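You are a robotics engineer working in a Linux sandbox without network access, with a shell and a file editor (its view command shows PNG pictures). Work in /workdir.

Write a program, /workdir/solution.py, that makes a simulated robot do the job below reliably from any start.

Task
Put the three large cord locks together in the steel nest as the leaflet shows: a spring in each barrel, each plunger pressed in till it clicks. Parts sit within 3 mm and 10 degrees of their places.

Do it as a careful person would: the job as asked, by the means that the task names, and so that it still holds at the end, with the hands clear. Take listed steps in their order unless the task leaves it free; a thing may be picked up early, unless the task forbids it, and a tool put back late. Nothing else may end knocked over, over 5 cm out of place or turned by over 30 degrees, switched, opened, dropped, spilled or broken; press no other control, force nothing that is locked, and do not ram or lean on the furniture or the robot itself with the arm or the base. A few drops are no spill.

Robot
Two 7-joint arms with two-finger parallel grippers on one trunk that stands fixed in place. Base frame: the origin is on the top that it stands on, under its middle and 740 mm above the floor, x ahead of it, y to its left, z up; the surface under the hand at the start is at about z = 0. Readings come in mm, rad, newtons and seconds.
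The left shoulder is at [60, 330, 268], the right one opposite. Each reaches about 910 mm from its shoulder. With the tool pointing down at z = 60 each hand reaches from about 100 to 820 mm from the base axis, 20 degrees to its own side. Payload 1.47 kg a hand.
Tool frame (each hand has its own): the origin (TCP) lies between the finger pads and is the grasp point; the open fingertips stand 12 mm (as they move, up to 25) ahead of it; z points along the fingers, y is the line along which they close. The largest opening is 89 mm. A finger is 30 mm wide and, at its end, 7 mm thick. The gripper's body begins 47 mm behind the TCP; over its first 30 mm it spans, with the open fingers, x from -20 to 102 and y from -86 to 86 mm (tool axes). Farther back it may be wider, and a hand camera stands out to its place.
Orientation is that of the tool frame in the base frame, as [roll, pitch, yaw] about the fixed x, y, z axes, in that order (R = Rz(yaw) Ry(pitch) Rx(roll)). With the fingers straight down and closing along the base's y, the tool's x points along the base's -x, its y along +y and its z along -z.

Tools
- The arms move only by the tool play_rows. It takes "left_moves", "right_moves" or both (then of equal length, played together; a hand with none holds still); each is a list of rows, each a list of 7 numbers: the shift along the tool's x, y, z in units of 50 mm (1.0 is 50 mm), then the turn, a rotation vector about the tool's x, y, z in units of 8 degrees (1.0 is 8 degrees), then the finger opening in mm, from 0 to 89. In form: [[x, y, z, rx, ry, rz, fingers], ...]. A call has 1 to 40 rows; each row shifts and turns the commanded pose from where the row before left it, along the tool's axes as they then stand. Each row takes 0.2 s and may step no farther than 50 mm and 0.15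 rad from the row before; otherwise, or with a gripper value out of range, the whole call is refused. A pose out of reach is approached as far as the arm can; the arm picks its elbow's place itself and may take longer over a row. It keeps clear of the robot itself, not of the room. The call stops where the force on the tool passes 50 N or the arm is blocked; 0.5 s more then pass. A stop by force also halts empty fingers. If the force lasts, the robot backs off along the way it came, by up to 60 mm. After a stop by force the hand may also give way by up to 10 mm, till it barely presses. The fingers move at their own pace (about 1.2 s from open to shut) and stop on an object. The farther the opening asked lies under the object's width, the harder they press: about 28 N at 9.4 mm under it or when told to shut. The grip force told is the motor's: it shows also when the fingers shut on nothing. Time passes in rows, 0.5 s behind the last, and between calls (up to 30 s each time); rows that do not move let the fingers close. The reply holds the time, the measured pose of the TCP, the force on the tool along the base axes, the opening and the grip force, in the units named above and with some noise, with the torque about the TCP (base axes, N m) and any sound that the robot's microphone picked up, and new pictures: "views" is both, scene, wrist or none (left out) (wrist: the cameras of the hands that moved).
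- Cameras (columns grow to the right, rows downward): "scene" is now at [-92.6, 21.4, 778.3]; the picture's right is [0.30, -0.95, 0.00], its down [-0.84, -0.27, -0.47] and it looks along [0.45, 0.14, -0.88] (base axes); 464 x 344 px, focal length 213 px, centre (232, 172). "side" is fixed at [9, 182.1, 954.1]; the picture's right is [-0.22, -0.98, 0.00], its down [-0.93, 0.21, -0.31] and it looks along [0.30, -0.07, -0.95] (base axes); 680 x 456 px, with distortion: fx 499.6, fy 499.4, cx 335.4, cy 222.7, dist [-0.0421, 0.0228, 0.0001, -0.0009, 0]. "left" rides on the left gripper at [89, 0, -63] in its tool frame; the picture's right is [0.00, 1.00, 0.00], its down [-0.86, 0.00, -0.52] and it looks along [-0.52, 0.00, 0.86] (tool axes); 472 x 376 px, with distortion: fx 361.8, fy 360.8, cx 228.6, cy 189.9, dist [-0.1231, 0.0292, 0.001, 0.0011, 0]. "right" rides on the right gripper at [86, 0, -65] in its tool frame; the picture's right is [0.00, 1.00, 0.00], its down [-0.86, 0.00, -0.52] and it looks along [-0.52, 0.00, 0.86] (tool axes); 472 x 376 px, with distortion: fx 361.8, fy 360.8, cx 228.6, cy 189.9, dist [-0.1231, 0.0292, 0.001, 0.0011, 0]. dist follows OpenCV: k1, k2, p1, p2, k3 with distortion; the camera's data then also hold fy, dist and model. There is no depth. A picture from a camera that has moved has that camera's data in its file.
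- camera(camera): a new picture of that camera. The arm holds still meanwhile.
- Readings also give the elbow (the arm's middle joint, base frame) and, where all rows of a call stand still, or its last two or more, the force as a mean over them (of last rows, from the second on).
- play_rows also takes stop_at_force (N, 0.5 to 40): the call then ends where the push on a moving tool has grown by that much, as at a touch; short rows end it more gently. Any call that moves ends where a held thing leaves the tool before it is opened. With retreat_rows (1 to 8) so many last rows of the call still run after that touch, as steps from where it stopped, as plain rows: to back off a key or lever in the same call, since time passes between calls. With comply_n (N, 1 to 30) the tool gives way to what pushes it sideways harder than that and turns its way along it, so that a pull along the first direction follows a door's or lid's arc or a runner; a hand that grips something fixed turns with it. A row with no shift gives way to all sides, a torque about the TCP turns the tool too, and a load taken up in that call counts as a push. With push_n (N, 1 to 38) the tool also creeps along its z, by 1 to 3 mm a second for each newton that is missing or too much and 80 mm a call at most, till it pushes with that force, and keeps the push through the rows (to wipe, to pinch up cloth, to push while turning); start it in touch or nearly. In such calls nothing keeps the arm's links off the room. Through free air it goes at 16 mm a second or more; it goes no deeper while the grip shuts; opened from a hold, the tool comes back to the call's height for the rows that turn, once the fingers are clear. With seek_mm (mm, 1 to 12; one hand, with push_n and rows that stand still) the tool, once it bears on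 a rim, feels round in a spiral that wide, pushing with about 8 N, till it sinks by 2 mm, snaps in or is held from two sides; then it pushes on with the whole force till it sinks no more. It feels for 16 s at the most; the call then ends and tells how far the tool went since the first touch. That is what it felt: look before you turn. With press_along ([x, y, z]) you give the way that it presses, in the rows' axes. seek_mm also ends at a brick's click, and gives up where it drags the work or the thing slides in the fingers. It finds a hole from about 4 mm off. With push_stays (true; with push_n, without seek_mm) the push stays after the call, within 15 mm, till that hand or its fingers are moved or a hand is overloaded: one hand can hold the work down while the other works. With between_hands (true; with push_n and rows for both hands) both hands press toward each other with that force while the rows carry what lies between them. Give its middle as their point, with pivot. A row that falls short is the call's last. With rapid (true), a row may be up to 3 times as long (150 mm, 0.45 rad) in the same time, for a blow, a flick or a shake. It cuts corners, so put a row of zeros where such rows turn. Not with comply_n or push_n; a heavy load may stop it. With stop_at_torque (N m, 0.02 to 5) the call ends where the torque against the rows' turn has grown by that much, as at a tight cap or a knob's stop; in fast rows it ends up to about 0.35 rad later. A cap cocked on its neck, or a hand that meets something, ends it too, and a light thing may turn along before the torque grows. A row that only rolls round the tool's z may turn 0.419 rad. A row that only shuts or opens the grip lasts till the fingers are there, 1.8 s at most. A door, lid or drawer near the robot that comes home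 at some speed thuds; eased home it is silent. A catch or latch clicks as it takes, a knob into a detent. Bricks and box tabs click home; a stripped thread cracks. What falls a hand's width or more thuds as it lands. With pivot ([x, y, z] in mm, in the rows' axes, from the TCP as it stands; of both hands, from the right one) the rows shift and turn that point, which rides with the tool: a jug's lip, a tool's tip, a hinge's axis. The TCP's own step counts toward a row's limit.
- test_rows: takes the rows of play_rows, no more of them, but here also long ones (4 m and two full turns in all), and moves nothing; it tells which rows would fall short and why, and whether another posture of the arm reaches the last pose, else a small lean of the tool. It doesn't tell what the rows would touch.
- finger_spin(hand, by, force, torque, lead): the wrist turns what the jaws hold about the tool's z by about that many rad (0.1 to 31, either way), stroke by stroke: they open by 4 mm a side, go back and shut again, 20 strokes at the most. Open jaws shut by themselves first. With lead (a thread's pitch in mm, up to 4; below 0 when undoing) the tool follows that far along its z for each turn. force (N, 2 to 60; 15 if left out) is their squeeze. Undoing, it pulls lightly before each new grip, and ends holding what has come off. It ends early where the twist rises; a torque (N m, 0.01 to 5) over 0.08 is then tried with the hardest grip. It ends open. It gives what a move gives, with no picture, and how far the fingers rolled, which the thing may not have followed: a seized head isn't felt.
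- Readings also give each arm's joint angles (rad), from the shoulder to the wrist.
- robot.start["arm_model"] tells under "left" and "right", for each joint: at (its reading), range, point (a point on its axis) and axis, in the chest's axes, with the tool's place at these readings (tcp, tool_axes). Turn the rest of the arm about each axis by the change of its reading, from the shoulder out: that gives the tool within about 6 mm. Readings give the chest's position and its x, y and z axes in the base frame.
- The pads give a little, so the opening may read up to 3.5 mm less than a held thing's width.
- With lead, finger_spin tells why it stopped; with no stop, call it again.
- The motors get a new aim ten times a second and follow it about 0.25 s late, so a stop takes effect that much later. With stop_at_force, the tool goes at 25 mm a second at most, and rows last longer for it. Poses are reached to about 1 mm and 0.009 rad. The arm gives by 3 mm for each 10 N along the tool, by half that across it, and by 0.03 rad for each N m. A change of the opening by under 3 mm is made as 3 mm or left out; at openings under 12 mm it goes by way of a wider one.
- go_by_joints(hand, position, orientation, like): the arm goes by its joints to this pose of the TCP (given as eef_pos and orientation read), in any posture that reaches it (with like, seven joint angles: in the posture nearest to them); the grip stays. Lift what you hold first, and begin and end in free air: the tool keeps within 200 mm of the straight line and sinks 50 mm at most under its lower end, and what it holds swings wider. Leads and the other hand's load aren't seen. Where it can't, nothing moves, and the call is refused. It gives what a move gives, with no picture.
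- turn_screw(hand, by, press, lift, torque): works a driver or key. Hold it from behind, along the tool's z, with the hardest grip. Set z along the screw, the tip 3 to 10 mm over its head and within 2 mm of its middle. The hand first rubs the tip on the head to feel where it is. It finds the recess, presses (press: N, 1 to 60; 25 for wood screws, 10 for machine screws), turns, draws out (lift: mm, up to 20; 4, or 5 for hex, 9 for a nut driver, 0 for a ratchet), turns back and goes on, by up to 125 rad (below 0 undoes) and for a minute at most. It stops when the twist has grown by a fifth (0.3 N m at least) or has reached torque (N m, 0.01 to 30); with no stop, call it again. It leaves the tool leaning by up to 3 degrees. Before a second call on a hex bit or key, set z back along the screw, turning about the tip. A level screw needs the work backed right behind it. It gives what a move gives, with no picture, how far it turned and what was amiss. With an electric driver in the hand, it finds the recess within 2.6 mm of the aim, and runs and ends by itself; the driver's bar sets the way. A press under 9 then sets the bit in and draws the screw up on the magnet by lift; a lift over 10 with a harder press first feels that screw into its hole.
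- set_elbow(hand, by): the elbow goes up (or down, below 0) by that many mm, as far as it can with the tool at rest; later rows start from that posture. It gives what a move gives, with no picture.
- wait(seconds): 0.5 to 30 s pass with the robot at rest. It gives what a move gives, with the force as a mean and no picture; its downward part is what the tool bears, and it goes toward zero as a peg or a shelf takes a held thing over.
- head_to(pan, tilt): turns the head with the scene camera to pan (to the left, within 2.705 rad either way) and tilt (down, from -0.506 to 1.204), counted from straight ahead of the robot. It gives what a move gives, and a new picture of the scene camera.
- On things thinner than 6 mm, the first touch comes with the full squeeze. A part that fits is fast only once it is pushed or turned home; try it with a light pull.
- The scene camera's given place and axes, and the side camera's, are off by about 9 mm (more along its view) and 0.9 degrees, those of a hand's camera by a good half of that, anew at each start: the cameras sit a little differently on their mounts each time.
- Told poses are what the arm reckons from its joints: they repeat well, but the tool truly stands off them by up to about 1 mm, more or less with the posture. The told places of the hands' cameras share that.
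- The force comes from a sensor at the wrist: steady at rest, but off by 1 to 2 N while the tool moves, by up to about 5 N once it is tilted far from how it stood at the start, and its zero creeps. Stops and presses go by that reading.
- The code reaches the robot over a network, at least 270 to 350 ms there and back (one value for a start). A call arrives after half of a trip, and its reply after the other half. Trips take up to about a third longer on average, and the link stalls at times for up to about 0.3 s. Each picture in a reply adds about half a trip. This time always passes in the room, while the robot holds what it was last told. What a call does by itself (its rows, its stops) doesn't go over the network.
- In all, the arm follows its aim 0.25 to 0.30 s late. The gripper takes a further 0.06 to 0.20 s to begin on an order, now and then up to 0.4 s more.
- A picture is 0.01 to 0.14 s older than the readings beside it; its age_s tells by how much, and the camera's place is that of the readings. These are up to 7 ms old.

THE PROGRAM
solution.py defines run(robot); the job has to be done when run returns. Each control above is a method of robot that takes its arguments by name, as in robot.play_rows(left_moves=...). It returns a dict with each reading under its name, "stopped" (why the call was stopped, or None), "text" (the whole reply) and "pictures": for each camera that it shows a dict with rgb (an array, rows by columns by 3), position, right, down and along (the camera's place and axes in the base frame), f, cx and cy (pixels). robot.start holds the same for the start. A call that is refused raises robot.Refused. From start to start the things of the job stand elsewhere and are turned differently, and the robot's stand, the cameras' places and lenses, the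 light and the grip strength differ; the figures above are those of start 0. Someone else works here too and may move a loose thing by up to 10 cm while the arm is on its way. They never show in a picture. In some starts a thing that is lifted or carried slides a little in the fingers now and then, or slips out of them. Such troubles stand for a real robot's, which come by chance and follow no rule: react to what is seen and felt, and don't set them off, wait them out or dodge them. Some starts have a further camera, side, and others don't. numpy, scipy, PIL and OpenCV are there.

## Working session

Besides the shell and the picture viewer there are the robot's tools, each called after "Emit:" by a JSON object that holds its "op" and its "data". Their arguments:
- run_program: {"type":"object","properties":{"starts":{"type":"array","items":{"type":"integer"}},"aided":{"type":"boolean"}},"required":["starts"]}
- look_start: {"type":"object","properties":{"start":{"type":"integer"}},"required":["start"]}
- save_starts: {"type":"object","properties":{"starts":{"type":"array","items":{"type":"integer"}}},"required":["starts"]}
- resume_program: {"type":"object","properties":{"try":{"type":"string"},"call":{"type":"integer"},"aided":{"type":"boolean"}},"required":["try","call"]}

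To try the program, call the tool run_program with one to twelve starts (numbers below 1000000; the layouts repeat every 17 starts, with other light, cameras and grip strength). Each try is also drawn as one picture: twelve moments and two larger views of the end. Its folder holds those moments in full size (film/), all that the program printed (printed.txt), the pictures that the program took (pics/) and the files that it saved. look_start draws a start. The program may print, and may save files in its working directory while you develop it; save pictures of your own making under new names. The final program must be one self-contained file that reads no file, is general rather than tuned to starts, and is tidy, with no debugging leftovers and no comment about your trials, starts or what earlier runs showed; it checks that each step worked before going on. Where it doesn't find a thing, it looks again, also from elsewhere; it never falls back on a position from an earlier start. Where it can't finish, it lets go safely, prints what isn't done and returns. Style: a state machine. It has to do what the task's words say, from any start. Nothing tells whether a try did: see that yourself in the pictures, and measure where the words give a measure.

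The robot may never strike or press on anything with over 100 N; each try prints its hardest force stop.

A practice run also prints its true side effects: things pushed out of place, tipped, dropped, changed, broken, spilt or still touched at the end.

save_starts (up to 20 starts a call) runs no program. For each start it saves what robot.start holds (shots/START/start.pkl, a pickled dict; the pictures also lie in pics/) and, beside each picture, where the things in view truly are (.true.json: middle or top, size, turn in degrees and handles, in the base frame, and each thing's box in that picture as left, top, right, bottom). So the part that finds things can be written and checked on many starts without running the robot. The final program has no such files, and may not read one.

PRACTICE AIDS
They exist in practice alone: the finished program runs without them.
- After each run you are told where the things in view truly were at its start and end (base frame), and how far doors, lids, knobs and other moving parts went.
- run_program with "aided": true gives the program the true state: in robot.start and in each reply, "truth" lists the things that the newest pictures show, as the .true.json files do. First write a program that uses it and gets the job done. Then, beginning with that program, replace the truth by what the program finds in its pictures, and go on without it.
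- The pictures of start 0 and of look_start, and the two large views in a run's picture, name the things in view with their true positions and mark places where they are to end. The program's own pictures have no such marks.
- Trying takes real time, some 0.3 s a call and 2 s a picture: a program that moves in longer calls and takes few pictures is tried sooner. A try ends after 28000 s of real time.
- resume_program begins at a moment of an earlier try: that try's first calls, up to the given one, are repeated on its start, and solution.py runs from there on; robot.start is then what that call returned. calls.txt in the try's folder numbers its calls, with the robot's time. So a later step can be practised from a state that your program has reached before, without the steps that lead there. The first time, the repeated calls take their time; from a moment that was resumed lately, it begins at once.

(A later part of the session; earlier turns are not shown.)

```bash
cd /workdir && cat src/00_head.py src/10_geom.py src/20_arm.py src/25_shapes.py src/30_view.py
```

```text
"""Assemble three cord locks in the steel nest: barrels, then springs, then plungers pressed till they click.

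Lengths are in mm and angles in rad. Poses are 4 x 4 matrices in the robot's base frame unless named otherwise.
"""
import itertools
import math
from dataclasses import dataclass, replace
from functools import cached_property, lru_cache

import cv2
import numpy as np
from scipy import ndimage
from scipy.spatial.transform import Rotation

SIDES = ("left", "right")
UP = np.array([0.0, 0.0, 1.0])
rad = math.radians


class Setback(Exception):
    """A step did not work; the state machine looks again and retries."""


# ---------------------------------------------------------------- geometry

def axis_turn(angle, i, j):
    m = np.zeros(np.shape(angle) + (3, 3))
    m[..., 3 - i - j, 3 - i - j] = 1
    m[..., i, i] = m[..., j, j] = np.cos(angle)
    m[..., j, i] = np.sin(angle)
    m[..., i, j] = -np.sin(angle)
    return m


def rot_x(angle):
    return axis_turn(angle, 1, 2)


def rot_y(angle):
    return axis_turn(angle, 2, 0)


def rot_z(angle):
    return axis_turn(angle, 0, 1)


def from_rotvec(vector):
    return cv2.Rodrigues(np.asarray(vector, float))[0]


def to_rotvec(matrix):
    return cv2.Rodrigues(np.ascontiguousarray(matrix))[0].ravel()


def wrap(angle):
    return (angle + np.pi) % (2 * np.pi) - np.pi


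def norm(v):
    return np.linalg.norm(v, axis=-1)


def unit(v):
    return v / (norm(v)[..., None] + 1e-12)


def frame(turn=np.eye(3), place=(0, 0, 0)):
    pose = np.eye(4)
    pose[:3, :3], pose[:3, 3] = turn, place
    return pose


def shift(x=0.0, y=0.0, z=0.0):
    return frame(place=(x, y, z))


def planar(x, y, yaw, z=0.0):
    return frame(rot_z(yaw), (x, y, z))


def twist(six):
    """The pose given by a shift and a rotation vector."""
    return frame(from_rotvec(six[3:6]), six[:3])


def inv(pose):
    return frame(pose[:3, :3].T, -pose[:3, :3].T @ pose[:3, 3])


def apply(pose, points):
    return np.asarray(points, float) @ pose[:3, :3].T + pose[:3, 3]


def yaw_of(pose):
    return math.atan2(pose[1, 0], pose[0, 0])


def gap_between(a, b):
    """Distance and angle from one pose to another."""
    return norm(a[:3, 3] - b[:3, 3]), norm(to_rotvec(a[:3, :3].T @ b[:3, :3]))


def between(a, b, share):
    turn = a[:3, :3] @ from_rotvec(share * to_rotvec(a[:3, :3].T @ b[:3, :3]))
    return frame(turn, a[:3, 3] + share * (b[:3, 3] - a[:3, 3]))


def tool_turn(yaw, pitch=0.0):
    """Fingers down. Yaw is the heading from the camera to the fingers; pitch raises the camera's side."""
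    return rot_z(yaw) @ rot_y(pitch) @ np.diag([-1.0, 1.0, -1.0])


def oblong(length, width, z, radius):
    """A level loop: a rectangle with round corners."""
    t = np.linspace(0, np.pi / 2, 7)
    q = np.stack([length / 2 - radius + radius * np.cos(t), width / 2 - radius + radius * np.sin(t)], 1)
    return np.c_[np.vstack([q, q[::-1] * [-1, 1], -q, q[::-1] * [1, -1]]), np.full(28, float(z))]


def oval(length, width, z, power=2.5):
    """A level loop: an ellipse, squarer for powers above two."""
    t = np.linspace(0, 2 * np.pi, 32, endpoint=False)
    radius = (np.abs(np.cos(t)) ** power + np.abs(np.sin(t)) ** power) ** (-1 / power)
    return np.c_[length / 2 * radius * np.cos(t), width / 2 * radius * np.sin(t), np.full(32, float(z))]


def prism(*loops):
    return np.vstack([oval(*loop) for loop in loops])


def corners(xs, ys, zs):
    return np.array(list(itertools.product(xs, ys, zs)), float)


# ---------------------------------------------------------------- the arms

# Spheres round the right arm's links: link, centre from the link's origin with all joints at zero, radius.
LINK_SPHERES = np.array([
    (0, 0, 15, 0, 56), (1, 0, 80, 0, 56), (1, 0, 80, 70, 52), (1, 0, 50, 130, 52), (1, 0, 0, 170, 50),
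    (2, 0, 0, 230, 48), (2, 25, 0, 265, 48), (2, 52, -15, 293, 52), (3, 0, -80, 0, 56), (3, -35, -80, 45, 52),
    (3, -70, -75, 90, 52), (3, -77, -30, 110, 48), (3, -77, 0, 150, 45), (4, 0, 0, -150, 44), (4, 0, -20, -105, 42),
    (4, 0, -58, -60, 38), (4, 0, -62, 0, 44), (5, 0, 0, 0, 48), (5, -40, 0, 0, 44), (5, -76, 0, 0, 52),
    (5, -76, 0, 60, 44)], float)
# Spheres round the gripper's body, its camera and the block on its back, in the tool frame.
PALM_SPHERES = np.array([
    (0, 0, -150, 42), (0, 14, -112, 41), (0, -14, -112, 41), (0, 28, -78, 30), (0, -28, -78, 30), (0, 0, -78, 30),
    (89, 0, -69, 23), (72, 0, -96, 14), (52, 0, -120, 16),
    (-47, 10, -88, 10), (-47, -10, -88, 10), (-47, 10, -110, 10), (-47, -10, -110, 10)], float)
JOINT_GIVE = np.array([1.8, 1.9, 0.5, 0.7, 2.0, 3.6, 3.6]) * 1e-6    # rad for each N mm
FULL_OPENING = 89.0


def tip_reach(opening):
    """How far the fingertips stand ahead of the TCP; they swing on 55 mm links."""
    return math.sqrt(55 ** 2 - (opening / 2 - 9) ** 2) - 30.0


@lru_cache(maxsize=None)
def finger_spheres(opening):
    tip, half = tip_reach(opening), opening / 2
    one = [(x, half + 3.5, tip - 3.5 - z, 3.5) for x in (-12.5, -6.25, 0, 6.25, 12.5) for z in (0, 8, 17, 26, 35)]
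    one += [(0, half + 6.5, tip - z, 7.8) for z in (14.5, 26, 38)]
    one += [(0, half + 12, tip - 52, 18), (0, half + 27, tip - 68, 19), (0, half / 2 + 36, -68, 21)]
    return np.vstack([one, np.array(one) * [1, -1, 1, 1]])


def finger_solids(opening):
    """The pad, plate and rib of each finger as convex solids in the tool frame."""
    tip, solids = tip_reach(opening), []
    for width, radius, inner, outer, back in ((29.2, 2.7, 0, 2.05, 1.2), (31.9, 3.85, 2.05, 6.9, 0),
                                              (15.6, 7.8, 6.9, 13.9, 6.8)):
        x, z, _ = oblong(width, 100, 0, radius).T
        z = np.maximum(z + tip - back - 50, tip - 42)
        for side in (1, -1):
            solids.append(np.vstack([np.c_[x, np.full(28, side * (opening / 2 + y)), z] for y in (inner, outer)]))
    return solids


class Arm:
    """Kinematics of one arm: seven joints that turn about z and y in turn."""

    def __init__(self, start, side):
        model = start["arm_model"][side]
        chest, origin = np.array(start["chest axes"]).T, np.array(start["chest position"])
        points = np.vstack([model["point"], model["tcp"]]) @ chest.T + origin
        axes = unit(np.array(model["axis"]) @ chest.T)
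        tool = chest @ np.array(model["tool_axes"]).T
        for i in reversed(range(7)):
            back = from_rotvec(-axes[i] * model["at"][i])
            points[i + 1:] = (points[i + 1:] - points[i]) @ back.T + points[i]
            axes[i + 1:] = axes[i + 1:] @ back.T
            tool = back @ tool
        self.sign = np.sign(axes.sum(1))
        self.limits = np.array(model["range"])
        self.shoulder, self.tool = points[0], np.round(tool)
        self.upper, self.fore, self.hand = ((points[j] - points[i]) * [1, 0, 1] for i, j in ((0, 3), (3, 4), (4, 7)))
        self.sphere_link = LINK_SPHERES[:, 0].astype(int)
        self.sphere_place = LINK_SPHERES[:, 1:4] * [1, self.sign[0], 1]

    def links(self, q):
        """Turn and origin of each link; the last origin is the TCP."""
        turns, turn = [], np.eye(3)
        for i in range(7):
            turn = turn @ (rot_y if i % 2 else rot_z)(q[..., i] * self.sign[i])
            turns.append(turn)
        shoulder = np.broadcast_to(self.shoulder, q.shape[:-1] + (3,))
        elbow = shoulder + turns[2] @ self.upper
        wrist = elbow + turns[3] @ self.fore
        origins = [shoulder, shoulder, shoulder, elbow, wrist, wrist, wrist + turns[5] @ self.hand]
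        return np.stack(turns, -3), np.stack(origins, -2)

    def pose(self, q):
        turns, origins = self.links(q)
        return frame(turns[6] @ self.tool, origins[6])

    def spheres(self, q, on_tool):
        """Centres and radii of the link spheres followed by those given in the tool frame."""
        turns, origins = self.links(q)
        links = origins[..., self.sphere_link, :] + np.einsum(
            "...kij,kj->...ki", turns[..., self.sphere_link, :, :], self.sphere_place)
        tool = origins[..., 6:, :] + on_tool[:, :3] @ np.swapaxes(turns[..., 6, :, :] @ self.tool, -1, -2)
        return np.concatenate([links, tool], -2), np.r_[LINK_SPHERES[:, 4], on_tool[:, 3]]

    def levers(self, q, point):
        """How a point that rides with the tool moves with each joint, and each joint's axis."""
        turns, origins = self.links(q)
        axes = np.array([turns[i, :, 1 if i % 2 else 2] * self.sign[i] for i in range(7)])
        return np.cross(axes, point - origins), axes

    def give(self, q, point):
        """The matrix that turns a force on a point of the tool into how far that point gives way."""
        levers, _ = self.levers(q, point)
        return levers.T * JOINT_GIVE @ levers

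    def room_to_limits(self, q):
        return np.minimum(q - self.limits[:, 0], self.limits[:, 1] - q)

    def postures(self, pose):
        """The joint angles that reach a pose, one set for each angle of the last joint, and their elbow swivels."""
        q7 = np.tile(np.arange(-2.8, 2.801, 0.02), 2)
        branch = np.repeat([1, -1], len(q7) // 2)
        link6 = pose[:3, :3] @ self.tool.T @ rot_z(-q7)
        reach = pose[:3, 3] - link6 @ self.hand - self.shoulder
        upper, fore = norm(self.upper), norm(self.fore)
        with np.errstate(invalid="ignore", divide="ignore"):
            q4 = np.arccos((norm(reach) ** 2 - upper ** 2 - fore ** 2) / (2 * upper * fore))
            q4 += math.atan2(*self.upper[::2]) - math.atan2(*self.fore[::2])
            along3 = unit(self.upper + rot_y(q4) @ self.fore)
            side3 = np.broadcast_to([0.0, 1.0, 0.0], along3.shape)
            out3 = np.cross(along3, side3)
            along = unit(reach)
            side = unit(np.cross(UP, along))
            out = np.cross(along, side)
            axis5, axis6 = rot_y(q4)[:, :, 2], link6[:, :, 1]
            a, b = (out * axis6).sum(1), (side * axis6).sum(1)
            c = -(axis5 * along3).sum(1) * (along * axis6).sum(1) / (axis5 * out3).sum(1)
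            swivel = wrap(np.arctan2(b, a) + branch * np.arccos(c / np.hypot(a, b)))
        out = np.cos(swivel)[:, None] * out + np.sin(swivel)[:, None] * side
        link3 = np.stack([along, out, np.cross(out, along)], -1) @ np.stack([along3, out3, side3], -2)
        wrist = np.swapaxes(link3 @ rot_y(q4), -1, -2) @ link6
        q = np.stack([np.arctan2(link3[:, 1, 2], link3[:, 0, 2]), np.arccos(np.clip(link3[:, 2, 2], -1, 1)),
                      np.arctan2(link3[:, 2, 1], -link3[:, 2, 0]), q4, np.arctan2(-wrist[:, 0, 1], wrist[:, 1, 1]),
                      np.arctan2(-wrist[:, 2, 0], wrist[:, 2, 2]), q7], 1)
        leaning_back = np.c_[wrap(q[:, 0] + np.pi), -q[:, 1], wrap(q[:, 2] + np.pi), q[:, 3:]]
        q, swivel = np.vstack([q, leaning_back]) * self.sign, np.tile(swivel, 2)
        good = (self.room_to_limits(q) > 0.08).all(1) & (np.abs(swivel) < 1.2) & (q[:, 5] > 0.15)
        return q[good], swivel[good]

    def awkwardness(self, q, swivel):
        near_limit = np.maximum(0.5 - self.room_to_limits(q), 0) * [1, 1, 1, 0.5, 1, 1, 1]
        stretched = np.maximum(0.95 - q[:, 3], 0)
        wrist_in_line = np.maximum(0.45 - q[:, 5], 0)
        return (1.5 * swivel ** 2 + 0.12 * q[:, 2] ** 2 + 0.15 * q[:, 4] ** 2 + 8 * (near_limit ** 2).sum(1)
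                + 8 * stretched ** 2 + 8 * wrist_in_line ** 2)

    def follow(self, q, goal):
        """The postures on a straight move with the least joint motion, or None if a joint runs out."""
        start = self.pose(q)
        distance, angle = gap_between(start, goal)
        steps, path = max(1, math.ceil(max(distance / 8, angle / 0.1))), [q]
        for step in range(1, steps + 1):
            aim = between(start, goal, step / steps)
            for _ in range(2):
                pose = self.pose(q)
                levers, axes = self.levers(q, pose[:3, 3])
                jacobian = np.vstack([levers.T / 300, axes.T])
                miss = np.r_[(aim - pose)[:3, 3] / 300, to_rotvec(aim[:3, :3] @ pose[:3, :3].T)]
                q = q + jacobian.T @ np.linalg.solve(jacobian @ jacobian.T + 1e-4 * np.eye(6), miss)
            path.append(q)
        path = np.array(path)
        if norm(miss) > 0.01 or self.room_to_limits(path).min() < 0.04 or np.abs(np.diff(path, axis=0)).max() > 0.3:
            return None
        return path


# ---------------------------------------------------------------- the parts and the obstacles

NEST_LENGTH, NEST_WIDTH, NEST_TOP = 169.3, 43.7, 20.0
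POCKET_PITCH, POCKET_FLOOR = 42.0, 6.0
RACK_TOP = 18.0
LEAFLET_WIDTH, LEAFLET_HEIGHT, LEAFLET_DEPTH, LEAFLET_LEAN = 420.0, 265.0, 193.0, rad(30)

# Weights on red, green and blue that make a thing brighter than what lies round it.
CUE_STEEL = (-0.5, 0.0, 1.0)
CUE_BLUE = (-0.7, -0.3, 0.6)
CUE_DARK = (-0.5, -0.5, 0.0)
CUE_HOLLOW = (0.0, -0.5, -0.5)


class Box:
    """An obstacle, with the margin to keep from it."""

    def __init__(self, pose, xs, ys, zs, margin):
        self.corners = apply(pose, corners(xs, ys, zs))
        self.pose = frame(pose[:3, :3], self.corners.mean(0))
        self.half, self.margin = np.ptp([xs, ys, zs], axis=1) / 2, margin

    def with_margin(self, margin):
        return Box(self.pose, *np.c_[-self.half, self.half], margin)

    def spans(self, point, border=0.0):
        """Whether a point lies over or under the box."""
        return (np.abs(apply(inv(self.pose), point)[:2]) < self.half[:2] - border).all()

    def grown(self, by):
        return apply(self.pose, corners(*np.c_[-self.half - by, self.half + by]))


def centred(size):
    return -size / 2, size / 2


class Obstacles:
    def __init__(self, boxes, spheres=np.zeros((0, 4))):
        backs = [inv(box.pose) for box in boxes] + [shift(*-sphere[:3]) for sphere in spheres]
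        self.backs = np.vstack([back[:3] for back in backs])
        self.halves = np.vstack([[box.half for box in boxes], np.zeros((len(spheres), 3))]).ravel()
        self.margins = np.r_[[box.margin for box in boxes], spheres[:, 3]]

    def room(self, centres, radii):
        """The least gap between a set of spheres and the obstacles, margins taken off."""
        outside = np.maximum(np.abs(centres @ self.backs[:, :3].T + self.backs[:, 3]) - self.halves, 0) ** 2
        gaps = np.sqrt(outside[..., 0::3] + outside[..., 1::3] + outside[..., 2::3]) - self.margins
        return (gaps.min(-1) - radii).min(-1)


class Shape:
    """A kind of part. Its frame has the foot at the origin, z up as assembled and x along the oval's length."""

    def __init__(self, name, solids, cue, bite, station, slopes=(0, 0), openings=()):
        self.name, self.solids, self.cue, self.openings = name, solids, cue, openings
        self.bite = bite          # how far the fingers reach down a standing part
        self.station = station    # how far from its top a lying part is pinched
        points = np.vstack(solids)
        self.length, self.width, self.height = np.ptp(points, axis=0)
        turns = {"upright": np.eye(3), "inverted": rot_x(np.pi),
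                 "flat": rot_y(np.pi / 2 - slopes[0]) @ rot_z(np.pi / 2), "edge": rot_y(np.pi / 2 - slopes[1])}
        self.rests = {}
        for rest, turn in turns.items():
            middle = turn @ UP * self.height / 2
            self.rests[rest] = frame(turn, (-middle[0], -middle[1], -(points @ turn.T)[:, 2].min()))

    def at(self, pose):
        return [apply(pose, solid) for solid in self.solids]

    def box(self, pose, margin=1.0):
        return Box(pose, centred(self.length), centred(self.width), (0, self.height), margin)


def barrel_openings():
    """The mouth, the two slots and the four cord holes: each one's rim and the way it faces."""
    slot = corners([9.75], (-1.5, 1.5), (20, 30))
    x, z, _ = oval(7.3, 7.3, 0, 2).T
    holes = [np.c_[x, 7.32 * (1 - np.abs(x / 9.85) ** 2.5) ** 0.4, z + level] for level in (18, 28)]
    sides = [(slot, np.array([1, 0, 0]))] + [(hole, np.array([0, 1, 0])) for hole in holes]
    return [(oval(12.8, 9.2, 34.9), UP)] + sides + [(rim * [-1, -1, 1], -facing) for rim, facing in sides]


BARREL = Shape("barrel", [prism((17.1, 12.05, 0), (19.7, 14.65, 1.3), (19.7, 14.65, 35.05), (18, 12.95, 35.9))],
               CUE_BLUE, bite=11.0, station=5.0, openings=barrel_openings())
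SPRING = Shape("spring", [prism((7.8, 7.8, 0, 2), (7.8, 7.8, 13.6, 2))], CUE_STEEL, bite=6.0, station=2.5)
PLUNGER = Shape("plunger", [prism((9.3, 6.1, 0), (11.65, 8.45, 1.2), (11.65, 8.45, 22.1)),
                            prism((17.8, 13.6, 22.1), (17.8, 13.6, 29.15), (15.2, 11, 30.45))],
                CUE_BLUE, bite=7.5, station=5.3, slopes=(rad(6.3), rad(8)))
LEAFLET_ORDER = (BARREL, SPRING, PLUNGER)
MOUTH = POCKET_FLOOR + BARREL.height
BORE_FLOOR = POCKET_FLOOR + 4.7
SEATS = {BARREL: POCKET_FLOOR, SPRING: BORE_FLOOR, PLUNGER: BORE_FLOOR + SPRING.height}    # where each foot comes to rest


@dataclass(eq=False)
class Part:
    """A loose part: how it rests and where. A lying part's top points along the x of its spot."""
    shape: Shape
    rest: str
    spot: np.ndarray
    seen_from: float = math.inf

    @property
    def pose(self):
        return self.spot @ self.shape.rests[self.rest]

    @property
    def solids(self):
        return self.shape.at(self.pose)

    @property
    def middle(self):
        return apply(self.pose, UP * self.shape.height / 2)

    @property
    def lying(self):
        return self.rest in ("flat", "edge")

    def __str__(self):
        return f"{self.shape.name} ({self.rest}) at ({self.spot[0, 3]:.0f}, {self.spot[1, 3]:.0f})"


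TRUNK = [Box(np.eye(4), centred(104), centred(104), (0, 90), 5), Box(np.eye(4), (-115, 80), centred(56), (85, 112), 4),
         Box(np.eye(4), (-130, 22), centred(56), (112, 900), 15)]
ARM_FOOT = [prism((136, 136, 0, 2), (136, 136, 14, 2)), prism((110, 110, 0, 2), (110, 110, 230, 2))]
TABLE = Box(np.eye(4), centred(4000), centred(4000), (-500, 0), 0)
POCKET_RIM = oval(24.2, 17.7, 0)
NEST_RIM = oblong(NEST_LENGTH, NEST_WIDTH, NEST_TOP, 3.2)


def leaflet_panels(pose, margin=6.0):
    """The two sides of the folded card; the pose lies on the middle of its front foot."""
    ridge = LEAFLET_HEIGHT * math.tan(LEAFLET_LEAN)
    back_lean = math.atan2(LEAFLET_DEPTH - ridge, LEAFLET_HEIGHT)
    return [Box(pose @ frame(rot_x(-lean), (0, foot, 0)), centred(LEAFLET_WIDTH), (0, 1),
                (0, LEAFLET_HEIGHT / math.cos(lean)), margin)
            for foot, lean in ((0, LEAFLET_LEAN), (LEAFLET_DEPTH, -back_lean))]


# ---------------------------------------------------------------- pictures and outline fitting

class View:
    """One picture with its lens. `told` is the camera's given pose and `pose` the corrected one."""

    def __init__(self, picture, hand=None):
        self.rgb = np.asarray(picture["rgb"], np.float32)
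        axes = np.array([picture["right"], picture["down"], picture["along"]], float).T
        self.told = frame(Rotation.from_matrix(axes).as_matrix(), picture["position"])
        self.focal = np.array([picture["f"], picture.get("fy", picture["f"])], float)
        self.centre = np.array([picture["cx"], picture["cy"]], float)
        self.distortion = np.array(picture.get("dist", np.zeros(5)), float)
        self.size = np.array(self.rgb.shape[1::-1])
        self.hand = hand
        self.opening = hand.opening if hand else None
        self.robot_solids, self.load_solids = [], []

    @property
    def pose(self):
        return self.told @ self.hand.correction if self.hand else self.told

    @property
    def tool(self):
        return self.told @ inv(self.hand.mount)

    def pixels(self, seen):
        """Pixels of points given in the camera's frame."""
        x, y = seen[..., 0] / seen[..., 2], seen[..., 1] / seen[..., 2]
        k1, k2, p1, p2, k3 = self.distortion
        r = x * x + y * y
        gain = 1 + r * (k1 + r * (k2 + r * k3))
        bent = [x * gain + 2 * p1 * x * y + p2 * (r + 2 * x * x), y * gain + p1 * (r + 2 * y * y) + 2 * p2 * x * y]
        return np.stack(bent, -1) * self.focal + self.centre

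    def project(self, points):
        """Pixels of points in the base frame; those far out of view land at (-100, -100)."""
        seen = apply(inv(self.pose), points)
        ahead = seen[..., 2:] > np.maximum(norm(seen[..., :2])[..., None] / 1.8, 5)
        return np.where(ahead, self.pixels(np.where(ahead, seen, 1.0)), -100.0)

    def shows(self, points, border=5):
        uv = self.project(points)
        return ((uv > border) & (uv < self.size - 1 - border)).all(-1)

    def on_level(self, uv, z):
        """Where the rays through these pixels meet the level z."""
        uv = np.asarray(uv, float)
        ray = np.concatenate([(uv - self.centre) / self.focal, np.ones_like(uv[..., :1])], -1)
        for _ in range(8):
            ray[..., :2] += (uv - self.pixels(ray)) / self.focal
        ray, eye = ray @ self.pose[:3, :3].T, self.pose[:3, 3]
        return eye + ray * (z - eye[2]) / np.minimum(ray[..., 2:], -0.02)

    def sample(self, image, points, outside=0.0):
        uv = self.project(points).astype(np.float32)
        flat = uv if uv.ndim == 3 else uv.reshape(1, -1, 2)
        values = cv2.remap(image.astype(np.float32), flat, None, cv2.INTER_LINEAR, borderValue=outside)
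        return values.reshape(uv.shape[:-1] + image.shape[2:])

    def mask(self, solids, grow=0):
        """The pixels that convex solids in the base frame cover."""
        mask = np.zeros(self.rgb.shape[:2], np.uint8)
        for solid in solids:
            seen = apply(inv(self.pose), solid)
            if seen[:, 2].max() < 10:
                continue
            seen[:, 2] = np.maximum(seen[:, 2], 10)
            polygon = hull_of(seen)[1] / HULL_SCALE
            t = np.linspace(0, 1, 12, endpoint=False)[:, None]
            rim = (polygon[:, None] * (1 - t) + np.roll(polygon, -1, 0)[:, None] * t).reshape(-1, 2)
            rim = rim / np.maximum(norm(rim)[:, None] / 1.8, 1)
            cv2.fillPoly(mask, [np.round(self.pixels(np.c_[rim, np.ones(len(rim))]) * 8).astype(np.int32)], 1, shift=3)
        if grow:
            mask = cv2.dilate(mask, cv2.getStructuringElement(cv2.MORPH_ELLIPSE, (2 * grow + 1,) * 2))
        return mask > 0

    def finger_solids(self):
        """What of its own gripper a hand's camera sees, in the base frame."""
        if not self.hand:
            return []
        half, tip = self.opening / 2, tip_reach(self.opening)
        roots = [corners((-17, 19), (s * half, s * (half + 45)), (tip - 38, tip - 60)) for s in (1, -1)]
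        return [apply(self.tool, solid) for solid in finger_solids(self.opening) + roots]

    @cached_property
    def tones(self):
        """Logs of blue over green, red over green and green, each less that of the table's wood."""
        r, g, b = np.log(cv2.GaussianBlur(self.rgb, (0, 0), 0.7) + 8).transpose(2, 0, 1)
        tones = np.dstack([b - g, r - g, g])
        wood = (b - g < -0.45) & (r - g > 0)
        return tones - (np.median(tones[wood], 0) if wood.mean() > 0.02 else np.float32([-0.7, 0.17, 5.0]))

    @cached_property
    def tint(self):
        """A spring's wire is a little bluer and greener than the nest's steel, in light and in shade."""
        red, green, blue = np.log(self.rgb + 12).transpose(2, 0, 1)
        return (green + blue) / 2 - red


HULL_SCALE = 360.0


def hull_of(seen):
    """Indices and undistorted picture places of the corners of a solid's outline."""
    flat = (seen[:, :2] / seen[:, 2:] * HULL_SCALE).astype(np.float32)
    order = cv2.convexHull(flat, returnPoints=False).ravel()
    return order, flat[order]


def depth_inside(polygon, points):
    edge = unit(np.roll(polygon, -1, 0) - polygon)
    return ((points[:, None] - polygon) * edge[:, ::-1] * [-1, 1]).sum(2).min(1)


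def outline(view, solids, blockers):
    """Marks along the visible outline of convex solids: two corner indices, the share between, pixel and normal."""
    if min(solid[:, 2].min() for solid in solids) < 5:
        return [np.zeros(0)] * 5
    hulls = [hull_of(solid) for solid in solids]
    covers = [hull_of(solid)[1] for solid in blockers if solid[:, 2].min() > 5]
    marks, first = [], 0
    for k, (order, polygon) in enumerate(hulls):
        run = np.r_[0, np.cumsum(norm(np.roll(polygon, -1, 0) - polygon))]
        count = int(np.clip(run[-1] / 2.5, 12, 400))
        at = (np.arange(count) + 0.5) * run[-1] / count
        edge = np.searchsorted(run, at) - 1
        i, j = order[edge], order[(edge + 1) % len(order)]
        a, b = solids[k][i], solids[k][j]
        share = (at - run[edge]) / (run[edge + 1] - run[edge])
        share = (share * a[:, 2] / (share * a[:, 2] + (1 - share) * b[:, 2]))[:, None]
        seen = a + share * (b - a)
        flat, uv = seen[:, :2] / seen[:, 2:] * HULL_SCALE, view.pixels(seen)
        normal = unit(view.pixels(seen + 0.01 * (b - a)) - uv)[:, ::-1] * [1, -1]
        keep = ((uv > 4) & (uv < view.size - 5)).all(1) & (norm(flat) < 1.2 * HULL_SCALE)
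        for other, (_, polygon) in enumerate(hulls):
            if other != k:
                keep &= depth_inside(polygon, flat) < -1.5
        for polygon in covers:
            keep &= depth_inside(polygon, flat) < -3
        marks.append([v[keep] for v in (i + first, j + first, share, uv, normal)])
        first += len(solids[k])
    return [np.concatenate(v) for v in zip(*marks)]


def find_edges(cue, uv, normal, reach):
    """For each mark, how far out along its normal the cue drops, and by how much."""
    t = np.arange(-reach - 2.0, reach + 2.01, 0.5)
    line, side = uv[:, None] + t[:, None] * normal[:, None], (normal[:, ::-1] * [1, -1])[:, None]
    profile = np.mean([cv2.remap(cue, (line + s * side).astype(np.float32), None, cv2.INTER_CUBIC,
                                 borderMode=cv2.BORDER_REPLICATE) for s in (-1, 0, 1)], 0)
    drop, t = (profile[:, :-4] + profile[:, 1:-3] - profile[:, 3:-1] - profile[:, 4:]) / 2, t[2:-2]
    inner = drop[:, 1:-1]
    peaks = inner * ((inner >= drop[:, :-2]) & (inner >= drop[:, 2:]) & (inner > 0))
    best, rows = np.argmax(peaks * np.exp(-(t[1:-1] / reach) ** 2), 1), np.arange(len(uv))
    before, peak, after = (drop[rows, best + k] for k in range(3))
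    fine = np.clip(0.5 * (after - before) / np.maximum(2 * peak - before - after, 1e-6), -1, 1)
    return t[best + 1] + 0.5 * fine, peaks[rows, best]


class Sight:
    """An outline to look for: `solids` and `blockers` map the fit's parameters to solids in the camera's frame.

    The cue is a grey picture, or the weights on red, green and blue that make one, in which the thing is bright.
    """

    def __init__(self, view, cue, solids, blockers=lambda x: (), weight=1.0, contrast=8.0):
        self.view, self.solids, self.blockers = view, solids, blockers
        self.cue = np.float32(cue) if np.ndim(cue) == 2 else view.rgb @ np.float32(cue)
        self.weight, self.contrast = weight, contrast
        self.marks = self.hits = 0

    @property
    def match(self):
        return self.hits / max(self.marks, 1)


def fit(sights, guess, spread, reaches):
    """The parameters that lay the outlines on the pictures' edges, with `spread` as the guess's uncertainty."""
    guess, spread = np.array(guess, float), np.array(spread, float)
    x, nudges = guess.copy(), np.diag(np.minimum(spread / 100, 1e-3))
    for reach in reaches:
        found = []
        for sight in sights:
            i, j, share, uv, normal = outline(sight.view, sight.solids(x), sight.blockers(x))
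            sight.marks, sight.hits = len(uv), 0
            if len(uv):
                offset, drop = find_edges(sight.cue, uv, normal, reach)
                trust = sight.weight * np.clip(drop / sight.contrast - 0.5, 0, 1)
                sight.hits = int(((np.abs(offset) < 1) & (trust > 0)).sum())
                found.append((sight, i, j, share, uv + offset[:, None] * normal, normal, trust))
        if not found:
            break

        def misses(x):
            each = []
            for sight, i, j, share, uv, normal, _ in found:
                v = np.vstack(sight.solids(x))
                each.append(((sight.view.pixels(v[i] + share * (v[j] - v[i])) - uv) * normal).sum(1))
            return np.concatenate(each)

        miss, trust = misses(x), np.concatenate([f[-1] for f in found])
        jacobian = np.stack([(misses(x + nudge) - miss) / nudge.sum() for nudge in nudges], 1)
        step = np.zeros(len(x))
        for scale in np.geomspace(reach, max(0.6, reach / 5), 6):
            weight = trust / (1 + ((miss + jacobian @ step) / scale) ** 2) ** 2
            step = -np.linalg.solve(jacobian.T @ (weight[:, None] * jacobian) + np.diag(spread ** -2),
                                    jacobian.T @ (weight * miss) + (x - guess) / spread ** 2)
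        x = x + step
    return x
```

```bash
cd /workdir && cat src/40_find.py src/50_bench.py
```

```text
# ---------------------------------------------------------------- finding things

CLOSE_LOOK = 260.0    # from this near, a part's openings show


def ramp(values, middle, width):
    return np.clip((values - middle) / width, -1, 1)


def grid(origin, reach, step, z):
    """Points on a level square round a pose: rows run along its y and columns along its x."""
    x, y = np.meshgrid(*[np.arange(-reach, reach + 0.1, step)] * 2)
    return apply(origin, np.dstack([x, y, np.full_like(x, z)]))


def greyness(view):
    """+1 for steel or paper, -1 for wood and 0 where the robot hides the table."""
    grey = ramp(view.tones[..., 0] - 1.5 * view.tones[..., 1], 0.5, 0.3)
    return grey * ~view.mask(view.robot_solids + view.finger_solids(), 3 if view.hand else 1)


def coil_gap(view, place):
    """A disc as wide in the picture as the gaps between the coils of a spring near a place."""
    size = 1 + 2 * round(1.3 * view.focal[0] / norm(place - view.pose[:3, 3]))
    return cv2.getStructuringElement(cv2.MORPH_ELLIPSE, (size, size))


def solid_coils(tint, gap):
    return cv2.morphologyEx(cv2.GaussianBlur(tint, (0, 0), 0.8), cv2.MORPH_CLOSE, gap)


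def coil_evidence(view, steel, place):
    """+1 where a spring shows within a mask of steel, and -1 elsewhere. Glare is tinted too, but it is smooth."""
    gap, green = coil_gap(view, place), view.rgb[..., 1] + 12
    plain = steel & (view.rgb.max(2) < 245)
    level = np.median(view.tint[plain if plain.any() else steel])
    grain = 5 / cv2.blur(green, (9, 9))
    tinted = ramp(solid_coils(np.where(steel, view.tint, level), gap), level + 0.04 + grain, 0.02)
    return np.minimum(tinted, ramp(cv2.dilate(green, gap) / cv2.erode(green, gap), 1.1, 0.02))


def find_oblong(views, origin, reach, step, z, inner, outer, yaws):
    """The best places for a grey oblong (x and y ranges) that has wood round it as far as `outer`, with scores."""
    points = grid(origin, reach, step, z)
    layers = np.array([view.sample(greyness(view), points) for view in views])
    plan = (layers.sum(0) / np.maximum((layers != 0).sum(0), 1)).astype(np.float32)
    best, best_yaw = np.full(plan.shape, -1.0), np.zeros(plan.shape)
    for yaw in yaws:
        x, y, _ = np.moveaxis(grid(planar(0, 0, -yaw), step * math.ceil(np.abs(outer).max() / step + 4), step, 0), 2, 0)
        inside, near = ((x > xs[0]) & (x < xs[1]) & (y > ys[0]) & (y < ys[1]) for xs, ys in (inner, outer))
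        ring = near & ~inside
        score = cv2.filter2D(plan, -1, (inside / inside.sum() - ring / ring.sum()) / 2, borderType=cv2.BORDER_CONSTANT)
        best_yaw[score > best] = yaw
        best = np.maximum(best, score)
    found = []
    for _ in range(3):
        cell = np.unravel_index(best.argmax(), best.shape)
        found.append((best[cell], planar(*points[cell][:2], yaw_of(origin) + best_yaw[cell])))
        best[norm(points - points[cell]) < 80] = -1
    return found


def find_nest(views, origin, reach, step):
    """Likely poses of the nest, each with its y pointing away from the robot."""
    inner, outer = ((centred(NEST_LENGTH + more), centred(NEST_WIDTH + more)) for more in (0, 36))
    found = find_oblong(views, origin, reach, step, NEST_TOP, inner, outer, np.radians(np.arange(0, 180, 4)))
    return [(score, pose if pose[:3, 1] @ pose[:3, 3] > 0 else pose @ planar(0, 0, np.pi)) for score, pose in found]


def table_extent(views, nest):
    """How far the wood is seen to reach from the nest: to the left, to the right and to the back."""
    step, reach = 10, 1100
    points = grid(nest, reach, step, 0)
    wood, other = (np.sum([sign * view.sample(greyness(view), points) > 0.6 for view in views], 0) for sign in (-1, 1))
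    _, labels, stats, _ = cv2.connectedComponentsWithStats(
        cv2.morphologyEx((wood > other).astype(np.uint8), cv2.MORPH_OPEN, np.ones((3, 3), np.uint8)))
    middle = reach // step
    table = np.isin(labels, [k for k in np.unique(labels[middle - 35:middle + 35, middle - 45:middle + 45]) if k])
    columns, rows = (np.nonzero(table.sum(axis) >= 6)[0] * step - reach for axis in (0, 1))
    return columns.min(), columns.max(), rows.max()


def fit_leaflet(views, nest):
    """The pose of the leaflet's front foot behind the nest, or None."""
    inner, outer = (centred(LEAFLET_WIDTH), (0, 20)), (centred(LEAFLET_WIDTH + 120), (-20, 20))
    score, rough = find_oblong(views, nest @ shift(y=170), 450, 3, 0, inner, outer, np.radians(np.arange(-30, 31, 2)))[0]
    panel = corners(centred(LEAFLET_WIDTH), [0], [0, 150]) @ rot_x(-LEAFLET_LEAN).T
    sights = [Sight(view, CUE_STEEL, lambda x, view=view: [apply(inv(view.pose) @ rough @ planar(*x), panel)],
                    lambda x, view=view: [apply(inv(view.pose), solid) for solid in view.finger_solids()])
              for view in views]
    fine = fit(sights, np.zeros(3), (15, 5, 0.04), (12, 8, 4, 2))
    return rough @ planar(*fine) if score > 0.45 else None


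def fit_rack(view, rack, brown, blockers):
    """A rack's box with its sides laid on the picture's edges, if enough of them show."""
    to_camera, (length, width, height) = inv(view.pose), rack.half

    def box(x):
        return Box(rack.pose @ planar(0, 0, x[4]), (-length - x[0], length + x[1]), (-width - x[2], width + x[3]),
                   (-height, height), 0.6)

    hidden = [apply(to_camera, solid) for solid in blockers]
    sight = Sight(view, 60 * brown, lambda x: [apply(to_camera, box(x).corners)], lambda x: hidden)
    x = fit([sight], np.zeros(5), (2, 2, 2, 2, 0.01), (10, 6, 3, 2))
    return box(x) if sight.hits > 40 and sight.match > 0.5 else rack


def part_sights(view, shape, pose, parameters, blockers, behind=(), cue=None):
    """A part's outline and then those of its openings that face the camera; `pose` maps parameters to its pose.

    The outline is left out where it runs in front of the solids `behind`, against which it would show badly.
    """
    to_camera = inv(view.pose)
    hidden, dark = ([apply(to_camera, solid) for solid in solids] for solids in (blockers, behind))
    sights = [Sight(view, shape.cue if cue is None else cue, lambda x: shape.at(to_camera @ pose(x)), lambda x: hidden + dark)]
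    eye = apply(inv(pose(np.zeros(parameters))), view.pose[:3, 3])
    rims = [rim for rim, facing in shape.openings if unit(eye - rim.mean(0)) @ facing > 0.3]
    if rims and norm(eye) < CLOSE_LOOK:
        sights.append(Sight(view, CUE_HOLLOW, lambda x: [apply(to_camera @ pose(x), rim) for rim in rims],
                            lambda x: hidden, weight=2.0, contrast=6.0))
    return sights


def settle(view, part, blockers):
    """Lay a resting part's outlines on the picture's edges; gives the part and how much of each was found."""
    rest = part.shape.rests[part.rest]
    cue = 200 * solid_coils(view.tint, coil_gap(view, part.middle)) if part.shape is SPRING and part.spot[2, 3] > 0 else None
    sights = part_sights(view, part.shape, lambda x: part.spot @ planar(*x) @ rest, 3, blockers, cue=cue)
    distance = norm(view.pose[:3, 3] - part.middle)
    wide = 1.5 + 400 / distance
    x = fit(sights, np.zeros(3), (3, 3, 0.3), (wide, 0.7 * wide, 2, 1.5))
    return replace(part, spot=part.spot @ planar(*x), seen_from=distance), [sight.match for sight in sights]


def right_way_round(view, barrel, blockers):
    """A barrel's outline is the same from both ends; its openings tell which end is the mouth."""
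    if barrel.lying:
        other = replace(barrel, spot=barrel.spot @ planar(0, 0, np.pi))
    else:
        other = replace(barrel, rest="inverted")
    (first, found), (second, rival) = settle(view, barrel, blockers), settle(view, other, blockers)
    return second if sum(rival[1:]) > sum(found[1:]) + 0.15 * (not barrel.lying) else first


def guesses(shapes, close):
    """The ways that such parts may rest, with weights for the usual ones. Rare ones count only from close by."""
    weights = {BARREL: {"upright": 1.0, "flat": 0.95, "edge": 0.95}, SPRING: {"upright": 1.0, "flat": 0.93},
               PLUNGER: {"flat": 1.0, "edge": 0.95, "inverted": 0.88, "upright": 0.85}}
    for shape in shapes:
        for rest, weight in weights[shape].items():
            if weight < 0.9 and not close:
                continue
            span = 360 if shape is PLUNGER and rest in ("flat", "edge") else 180
            for yaw in range(0, 1 if (shape, rest) == (SPRING, "upright") else span, 15):
                yield shape, rest, rad(yaw), weight


def identify(view, evidence, blob, shapes, floor, blockers):
    """The resting part that best explains a blob. Evidence is +1 on parts, -1 on bare table and 0 where hidden."""
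    rows, columns = np.nonzero(blob)
    centre, slack = np.array([columns.mean(), rows.mean()]), 4 + int(0.3 * max(np.ptp(rows), np.ptp(columns)))
    pad = 200 + slack
    padded = np.pad(evidence * ((evidence < 0) | blob), pad).astype(np.float32)
    best = {}
    for shape, rest, yaw, weight in guesses(shapes, norm(view.on_level(centre, 7) - view.pose[:3, 3]) < CLOSE_LOOK):
        level = Part(shape, rest, shift(z=floor)).middle[2]
        part = Part(shape, rest, planar(*view.on_level(centre, level)[:2], yaw, floor))
        mask = view.mask(part.solids).astype(np.uint8)
        x, y, w, h = cv2.boundingRect(mask)
        if w:
            window = padded[y + 200:y + h + pad + slack, x + 200:x + w + pad + slack]
            scores = cv2.matchTemplate(window, mask[y:y + h, x:x + w].astype(np.float32), cv2.TM_CCORR)
            _, score, _, offset = cv2.minMaxLoc(scores)
            if score * weight > best.get((shape, rest), (0,))[0]:
                spot = planar(*view.on_level(centre + offset - slack, level)[:2], yaw, floor)
                best[shape, rest] = score * weight, weight, replace(part, spot=spot)
    top, results = max((score for score, _, _ in best.values()), default=0), []
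    for score, weight, part in best.values():
        if score > 0.8 * top:
            part, (match, *_) = settle(view, part, blockers)
            cover = padded[pad:-pad, pad:-pad][view.mask(part.solids)]
            hits, misses = cover.clip(0, 1).sum(), -cover.clip(-1, 0).sum()
            results.append((weight * (hits / (evidence[blob].sum() + misses) + 0.3 * match),
                            hits / max(hits + misses, 1), (hits + misses) / max(len(cover), 1), part))
    _, filled, visible, part = max(results, key=lambda result: result[0], default=(0, 0, 0, None))
    if part and part.shape is BARREL and part.seen_from < CLOSE_LOOK:
        part = right_way_round(view, part, blockers)
    return filled, visible, part


# ---------------------------------------------------------------- what is known of the bench

class Bench:
    """The room, the nest with what is in it, the racks, the leaflet and the loose parts."""
    PLAN_REACH, PLAN_STEP = 600, 2

    def __init__(self, nest, extent):
        self.nest, self.extent, self.plan_origin = nest, extent, nest
        self.leaflet, self.racks, self.loose = None, [], []
        self.puzzles = []             # places where something showed that was not made out
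        self.rack_plan = np.zeros((2 * self.PLAN_REACH // self.PLAN_STEP + 1,) * 2, np.uint8)
        self.crowded = set()          # the pockets in which a loose spring may stand
        self.stacks = [{}, {}, {}]    # for each pocket: shape -> pose in the nest's frame

    def pocket(self, index, z=POCKET_FLOOR):
        return self.nest @ shift((index - 1) * POCKET_PITCH, 0, z)

    def fitted(self):
        """Shape and pose of each part that shows in the nest."""
        return [(shape, self.nest @ pose) for stack in self.stacks for shape, pose in stack.items() if shape is not SPRING]

    def nest_boxes(self):
        return ([Box(self.nest, centred(NEST_LENGTH), centred(NEST_WIDTH), (0, NEST_TOP), 0.5)]
                + [shape.box(pose, 0.5) for shape, pose in self.fitted()])

    def blocks(self):
        return [self.nest_boxes()[0], *self.racks]

    def dark_solids(self):
        """What a dark part shows badly against: the pockets and the other parts."""
        return [*(apply(self.pocket(index, NEST_TOP), POCKET_RIM) for index in range(3)),
                *(solid for shape, pose in self.fitted() for solid in shape.at(pose)),
                *(solid for part in self.loose for solid in part.solids)]

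    def boxes(self, without=None):
        """All obstacles but a part, and no margin on the block under that part.

        The table stands in a corner, with walls behind it and at its right end.
        """
        _, right, back = self.extent
        wide, high = centred(3000), (0, 2000)
        boxes = [TABLE, *TRUNK, Box(self.nest, (right, right + 500), wide, high, 20),
                 Box(self.nest, wide, (back, back + 500), high, 20)]
        if self.leaflet is None:
            return boxes + [Box(self.nest, centred(800), (90, back), (0, LEAFLET_HEIGHT), 10)]
        blocks = [box.with_margin(-0.5) if without and without.spot[2, 3] > 0 and box.spans(without.middle) else box
                  for box in self.blocks()]
        return (boxes + leaflet_panels(self.leaflet) + blocks + self.nest_boxes()[1:]
                + [part.shape.box(part.pose) for part in self.loose if part is not without])

    def on_table(self, points, border=25):
        x, y, _ = np.moveaxis(apply(inv(self.nest), points), -1, 0)
        left, right, back = self.extent
        return (x > left + border) & (x < right - border) & (np.abs(y) < back - border)

    def covers(self, view):
        """The solids that may hide loose parts in a picture and whose own colours mean nothing."""
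        panels = [box.corners for box in leaflet_panels(self.leaflet)]
        return [*view.finger_solids(), *view.robot_solids, *view.load_solids, np.vstack(panels),
                *(solid for shape, pose in self.fitted() for solid in shape.at(pose))]

    def update_racks(self, view, hidden, covers):
        brown = cv2.GaussianBlur(view.tones[..., 0] + 3 * view.tones[..., 1], (0, 0), 1)
        votes = np.where(brown > 0.3, 1.0, -1.0) * ~(hidden | (view.tones[..., 0] > 0.65))
        foot, top = (grid(self.plan_origin, self.PLAN_REACH, self.PLAN_STEP, z) for z in (2, RACK_TOP - 2))
        near = self.on_table(foot) & (norm(foot - view.pose[:3, 3]) < 1.8 * view.pose[2, 3])
        both = np.minimum(view.sample(votes, foot), view.sample(votes, top)) * near
        self.rack_plan[both > 0.5], self.rack_plan[both < -0.5] = 1, 0
        clean = cv2.morphologyEx(self.rack_plan, cv2.MORPH_CLOSE, np.ones((3, 3), np.uint8))
        clean = cv2.morphologyEx(clean, cv2.MORPH_OPEN, np.ones((7, 7), np.uint8))
        known, self.racks = self.racks, []
        for contour in cv2.findContours(clean, cv2.RETR_EXTERNAL, cv2.CHAIN_APPROX_SIMPLE)[0]:
            centre, size, angle = cv2.minAreaRect(contour * self.PLAN_STEP - self.PLAN_REACH)
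            if size[0] * size[1] < 900:
                continue
            rack = Box(self.plan_origin @ planar(*centre, rad(angle)), centred(size[0]), centred(size[1]), (0, RACK_TOP), 3.5)
            for old in known:
                if old.margin < rack.margin and norm(old.corners[:, None] - rack.corners).min(0).max() < 7:
                    rack = old
            if norm(rack.corners - view.pose[:3, 3]).min() < CLOSE_LOOK:
                rack = fit_rack(view, rack, brown, [*covers, *(solid for part in self.loose for solid in part.solids)])
            self.racks.append(rack)

    def evidence(self, view, hidden):
        """+1 where a picture shows a loose part, -1 on bare table and 0 where it cannot tell."""
        blue, red, _ = view.tones.transpose(2, 0, 1)
        wood = (blue < 0.25).astype(np.float32)
        level = cv2.blur(blue * wood, (61, 61)) / (cv2.blur(wood, (61, 61)) + 1e-3)
        evidence = ramp(blue - level, 0.28, 0.12)
        racks = view.mask([rack.grown(rack.margin) for rack in self.racks], 2)
        evidence = np.where(racks, ramp(blue - red, 0.72, 0.15), evidence)
        nest = view.mask([self.blocks()[0].grown(0.7)], 3)
        evidence = np.where(nest, ramp(blue - red, 1.25, 0.15).clip(0), evidence)
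        top = view.mask([apply(self.nest, NEST_RIM)]) & ~hidden
        if top.sum() > 1000:
            evidence = np.where(top & (evidence <= 0), coil_evidence(view, top, self.nest[:3, 3]), evidence)
        coarse = cv2.resize(np.dstack(np.meshgrid(*map(np.arange, view.size))).astype(np.float32), (60, 48))
        ground = view.on_level(coarse, 0)
        near = self.on_table(ground) & (norm(ground - view.pose[:3, 3]) < 2.2 * view.pose[2, 3])
        evidence *= ~hidden * cv2.resize(near.astype(np.uint8), tuple(view.size))
        return np.where(ndimage.binary_fill_holes(evidence > 0) & (evidence < 0.5), 0.5, evidence)

    def floor_under(self, view, pixel):
        """The level of the block or the table on which a thing seen at this pixel rests."""
        tops = [(block.corners[:, 2].max(), block) for block in self.blocks()]
        return max((top for top, block in tops if block.spans(view.on_level(pixel, top + 2), 1)), default=0.0)

    def in_pocket(self, view, pixel):
        """Whether a pixel looks into one of the pockets."""
        place = view.on_level(pixel, NEST_TOP)
        return any((np.abs(apply(inv(self.pocket(index)), place)[:2]) < (11, 8)).all() for index in range(3))

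    def on_nest(self):
        return [part for part in self.loose if self.blocks()[0].spans(part.middle)]

    def scan(self, view):
        """Bring the racks and loose parts up to date with a picture."""
        measure_nest(view, self)
        covers = self.covers(view)
        hidden = view.mask(covers, 4)
        nest = self.blocks()[0].grown(1.5)
        self.update_racks(view, hidden | view.mask([nest], 3), [*covers, nest])
        evidence = self.evidence(view, hidden)
        plastic = view.tones[..., 0] - view.tones[..., 1] - 0.3 * view.tones[..., 2] > 1.75
        open_ground, kept = evidence.copy(), []
        for part in self.loose:
            mask = view.mask(part.solids)
            cover, whole = evidence[mask], view.shows(np.vstack(part.solids), 0).all()
            if (cover < -0.5).sum() > 0.6 * max(len(cover), 20) and (whole or part.seen_from < 250):
                continue
            clear = whole and (cover != 0).mean() > 0.9
            closer = norm(view.pose[:3, 3] - part.middle) < max(0.9 * part.seen_from, 190)
            kept.append(part)
            if not (clear and closer) and (cover < -0.5).sum() < 0.25 * max(len(cover), 20):
                open_ground[view.mask(part.solids, 4)] = 0
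        self.loose = kept
        self.puzzles = [place for place in self.puzzles
                        if not (view.sample(evidence, place[None]) < -0.5 and norm(place - view.pose[:3, 3]) < CLOSE_LOOK)]
        for _ in range(14):
            count, labels, stats, centres = cv2.connectedComponentsWithStats((open_ground > 0).astype(np.uint8))
            ground = view.on_level(centres[1:], 7)
            areas = stats[1:, 4] * (norm(ground - view.pose[:3, 3]) / view.focal[0]) ** 2
            if count == 1 or areas.max() < 12:
                break
            largest = areas.argmax()
            blob, part = labels == largest + 1, None
            shapes = (BARREL, PLUNGER) if plastic[blob].mean() > 0.15 else (SPRING,)
            if SPRING in shapes and self.in_pocket(view, centres[largest + 1]):
                open_ground[blob] = 0
                continue
            if 20 < areas.max() < (260 if SPRING in shapes else 2500):
                floor = self.floor_under(view, centres[largest + 1])
                filled, visible, part = identify(view, open_ground, blob, shapes, floor, covers)
            if part and filled > 0.6 and visible > 0.5:
                self.note(replace(part, seen_from=part.seen_from * (1 if visible > 0.8 else 3)))
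                blob &= view.mask(part.solids, 2 + int(600 / part.seen_from))
            elif all(norm(ground[largest] - other.middle) > 30 for other in self.loose):
                self.puzzles.append(ground[largest])
            open_ground[blob] = 0

    def note(self, new):
        """Take a sighting in, unless a better one of the same place is known."""
        reach = 9 if new.shape is SPRING else 22
        same = [old for old in self.loose
                if (old.shape is SPRING) == (new.shape is SPRING) and norm((old.middle - new.middle)[:2]) < reach]
        if any(new.seen_from > max(1.5 * old.seen_from, 330) for old in same):
            return
        self.loose = [old for old in self.loose if old not in same] + [new]
```

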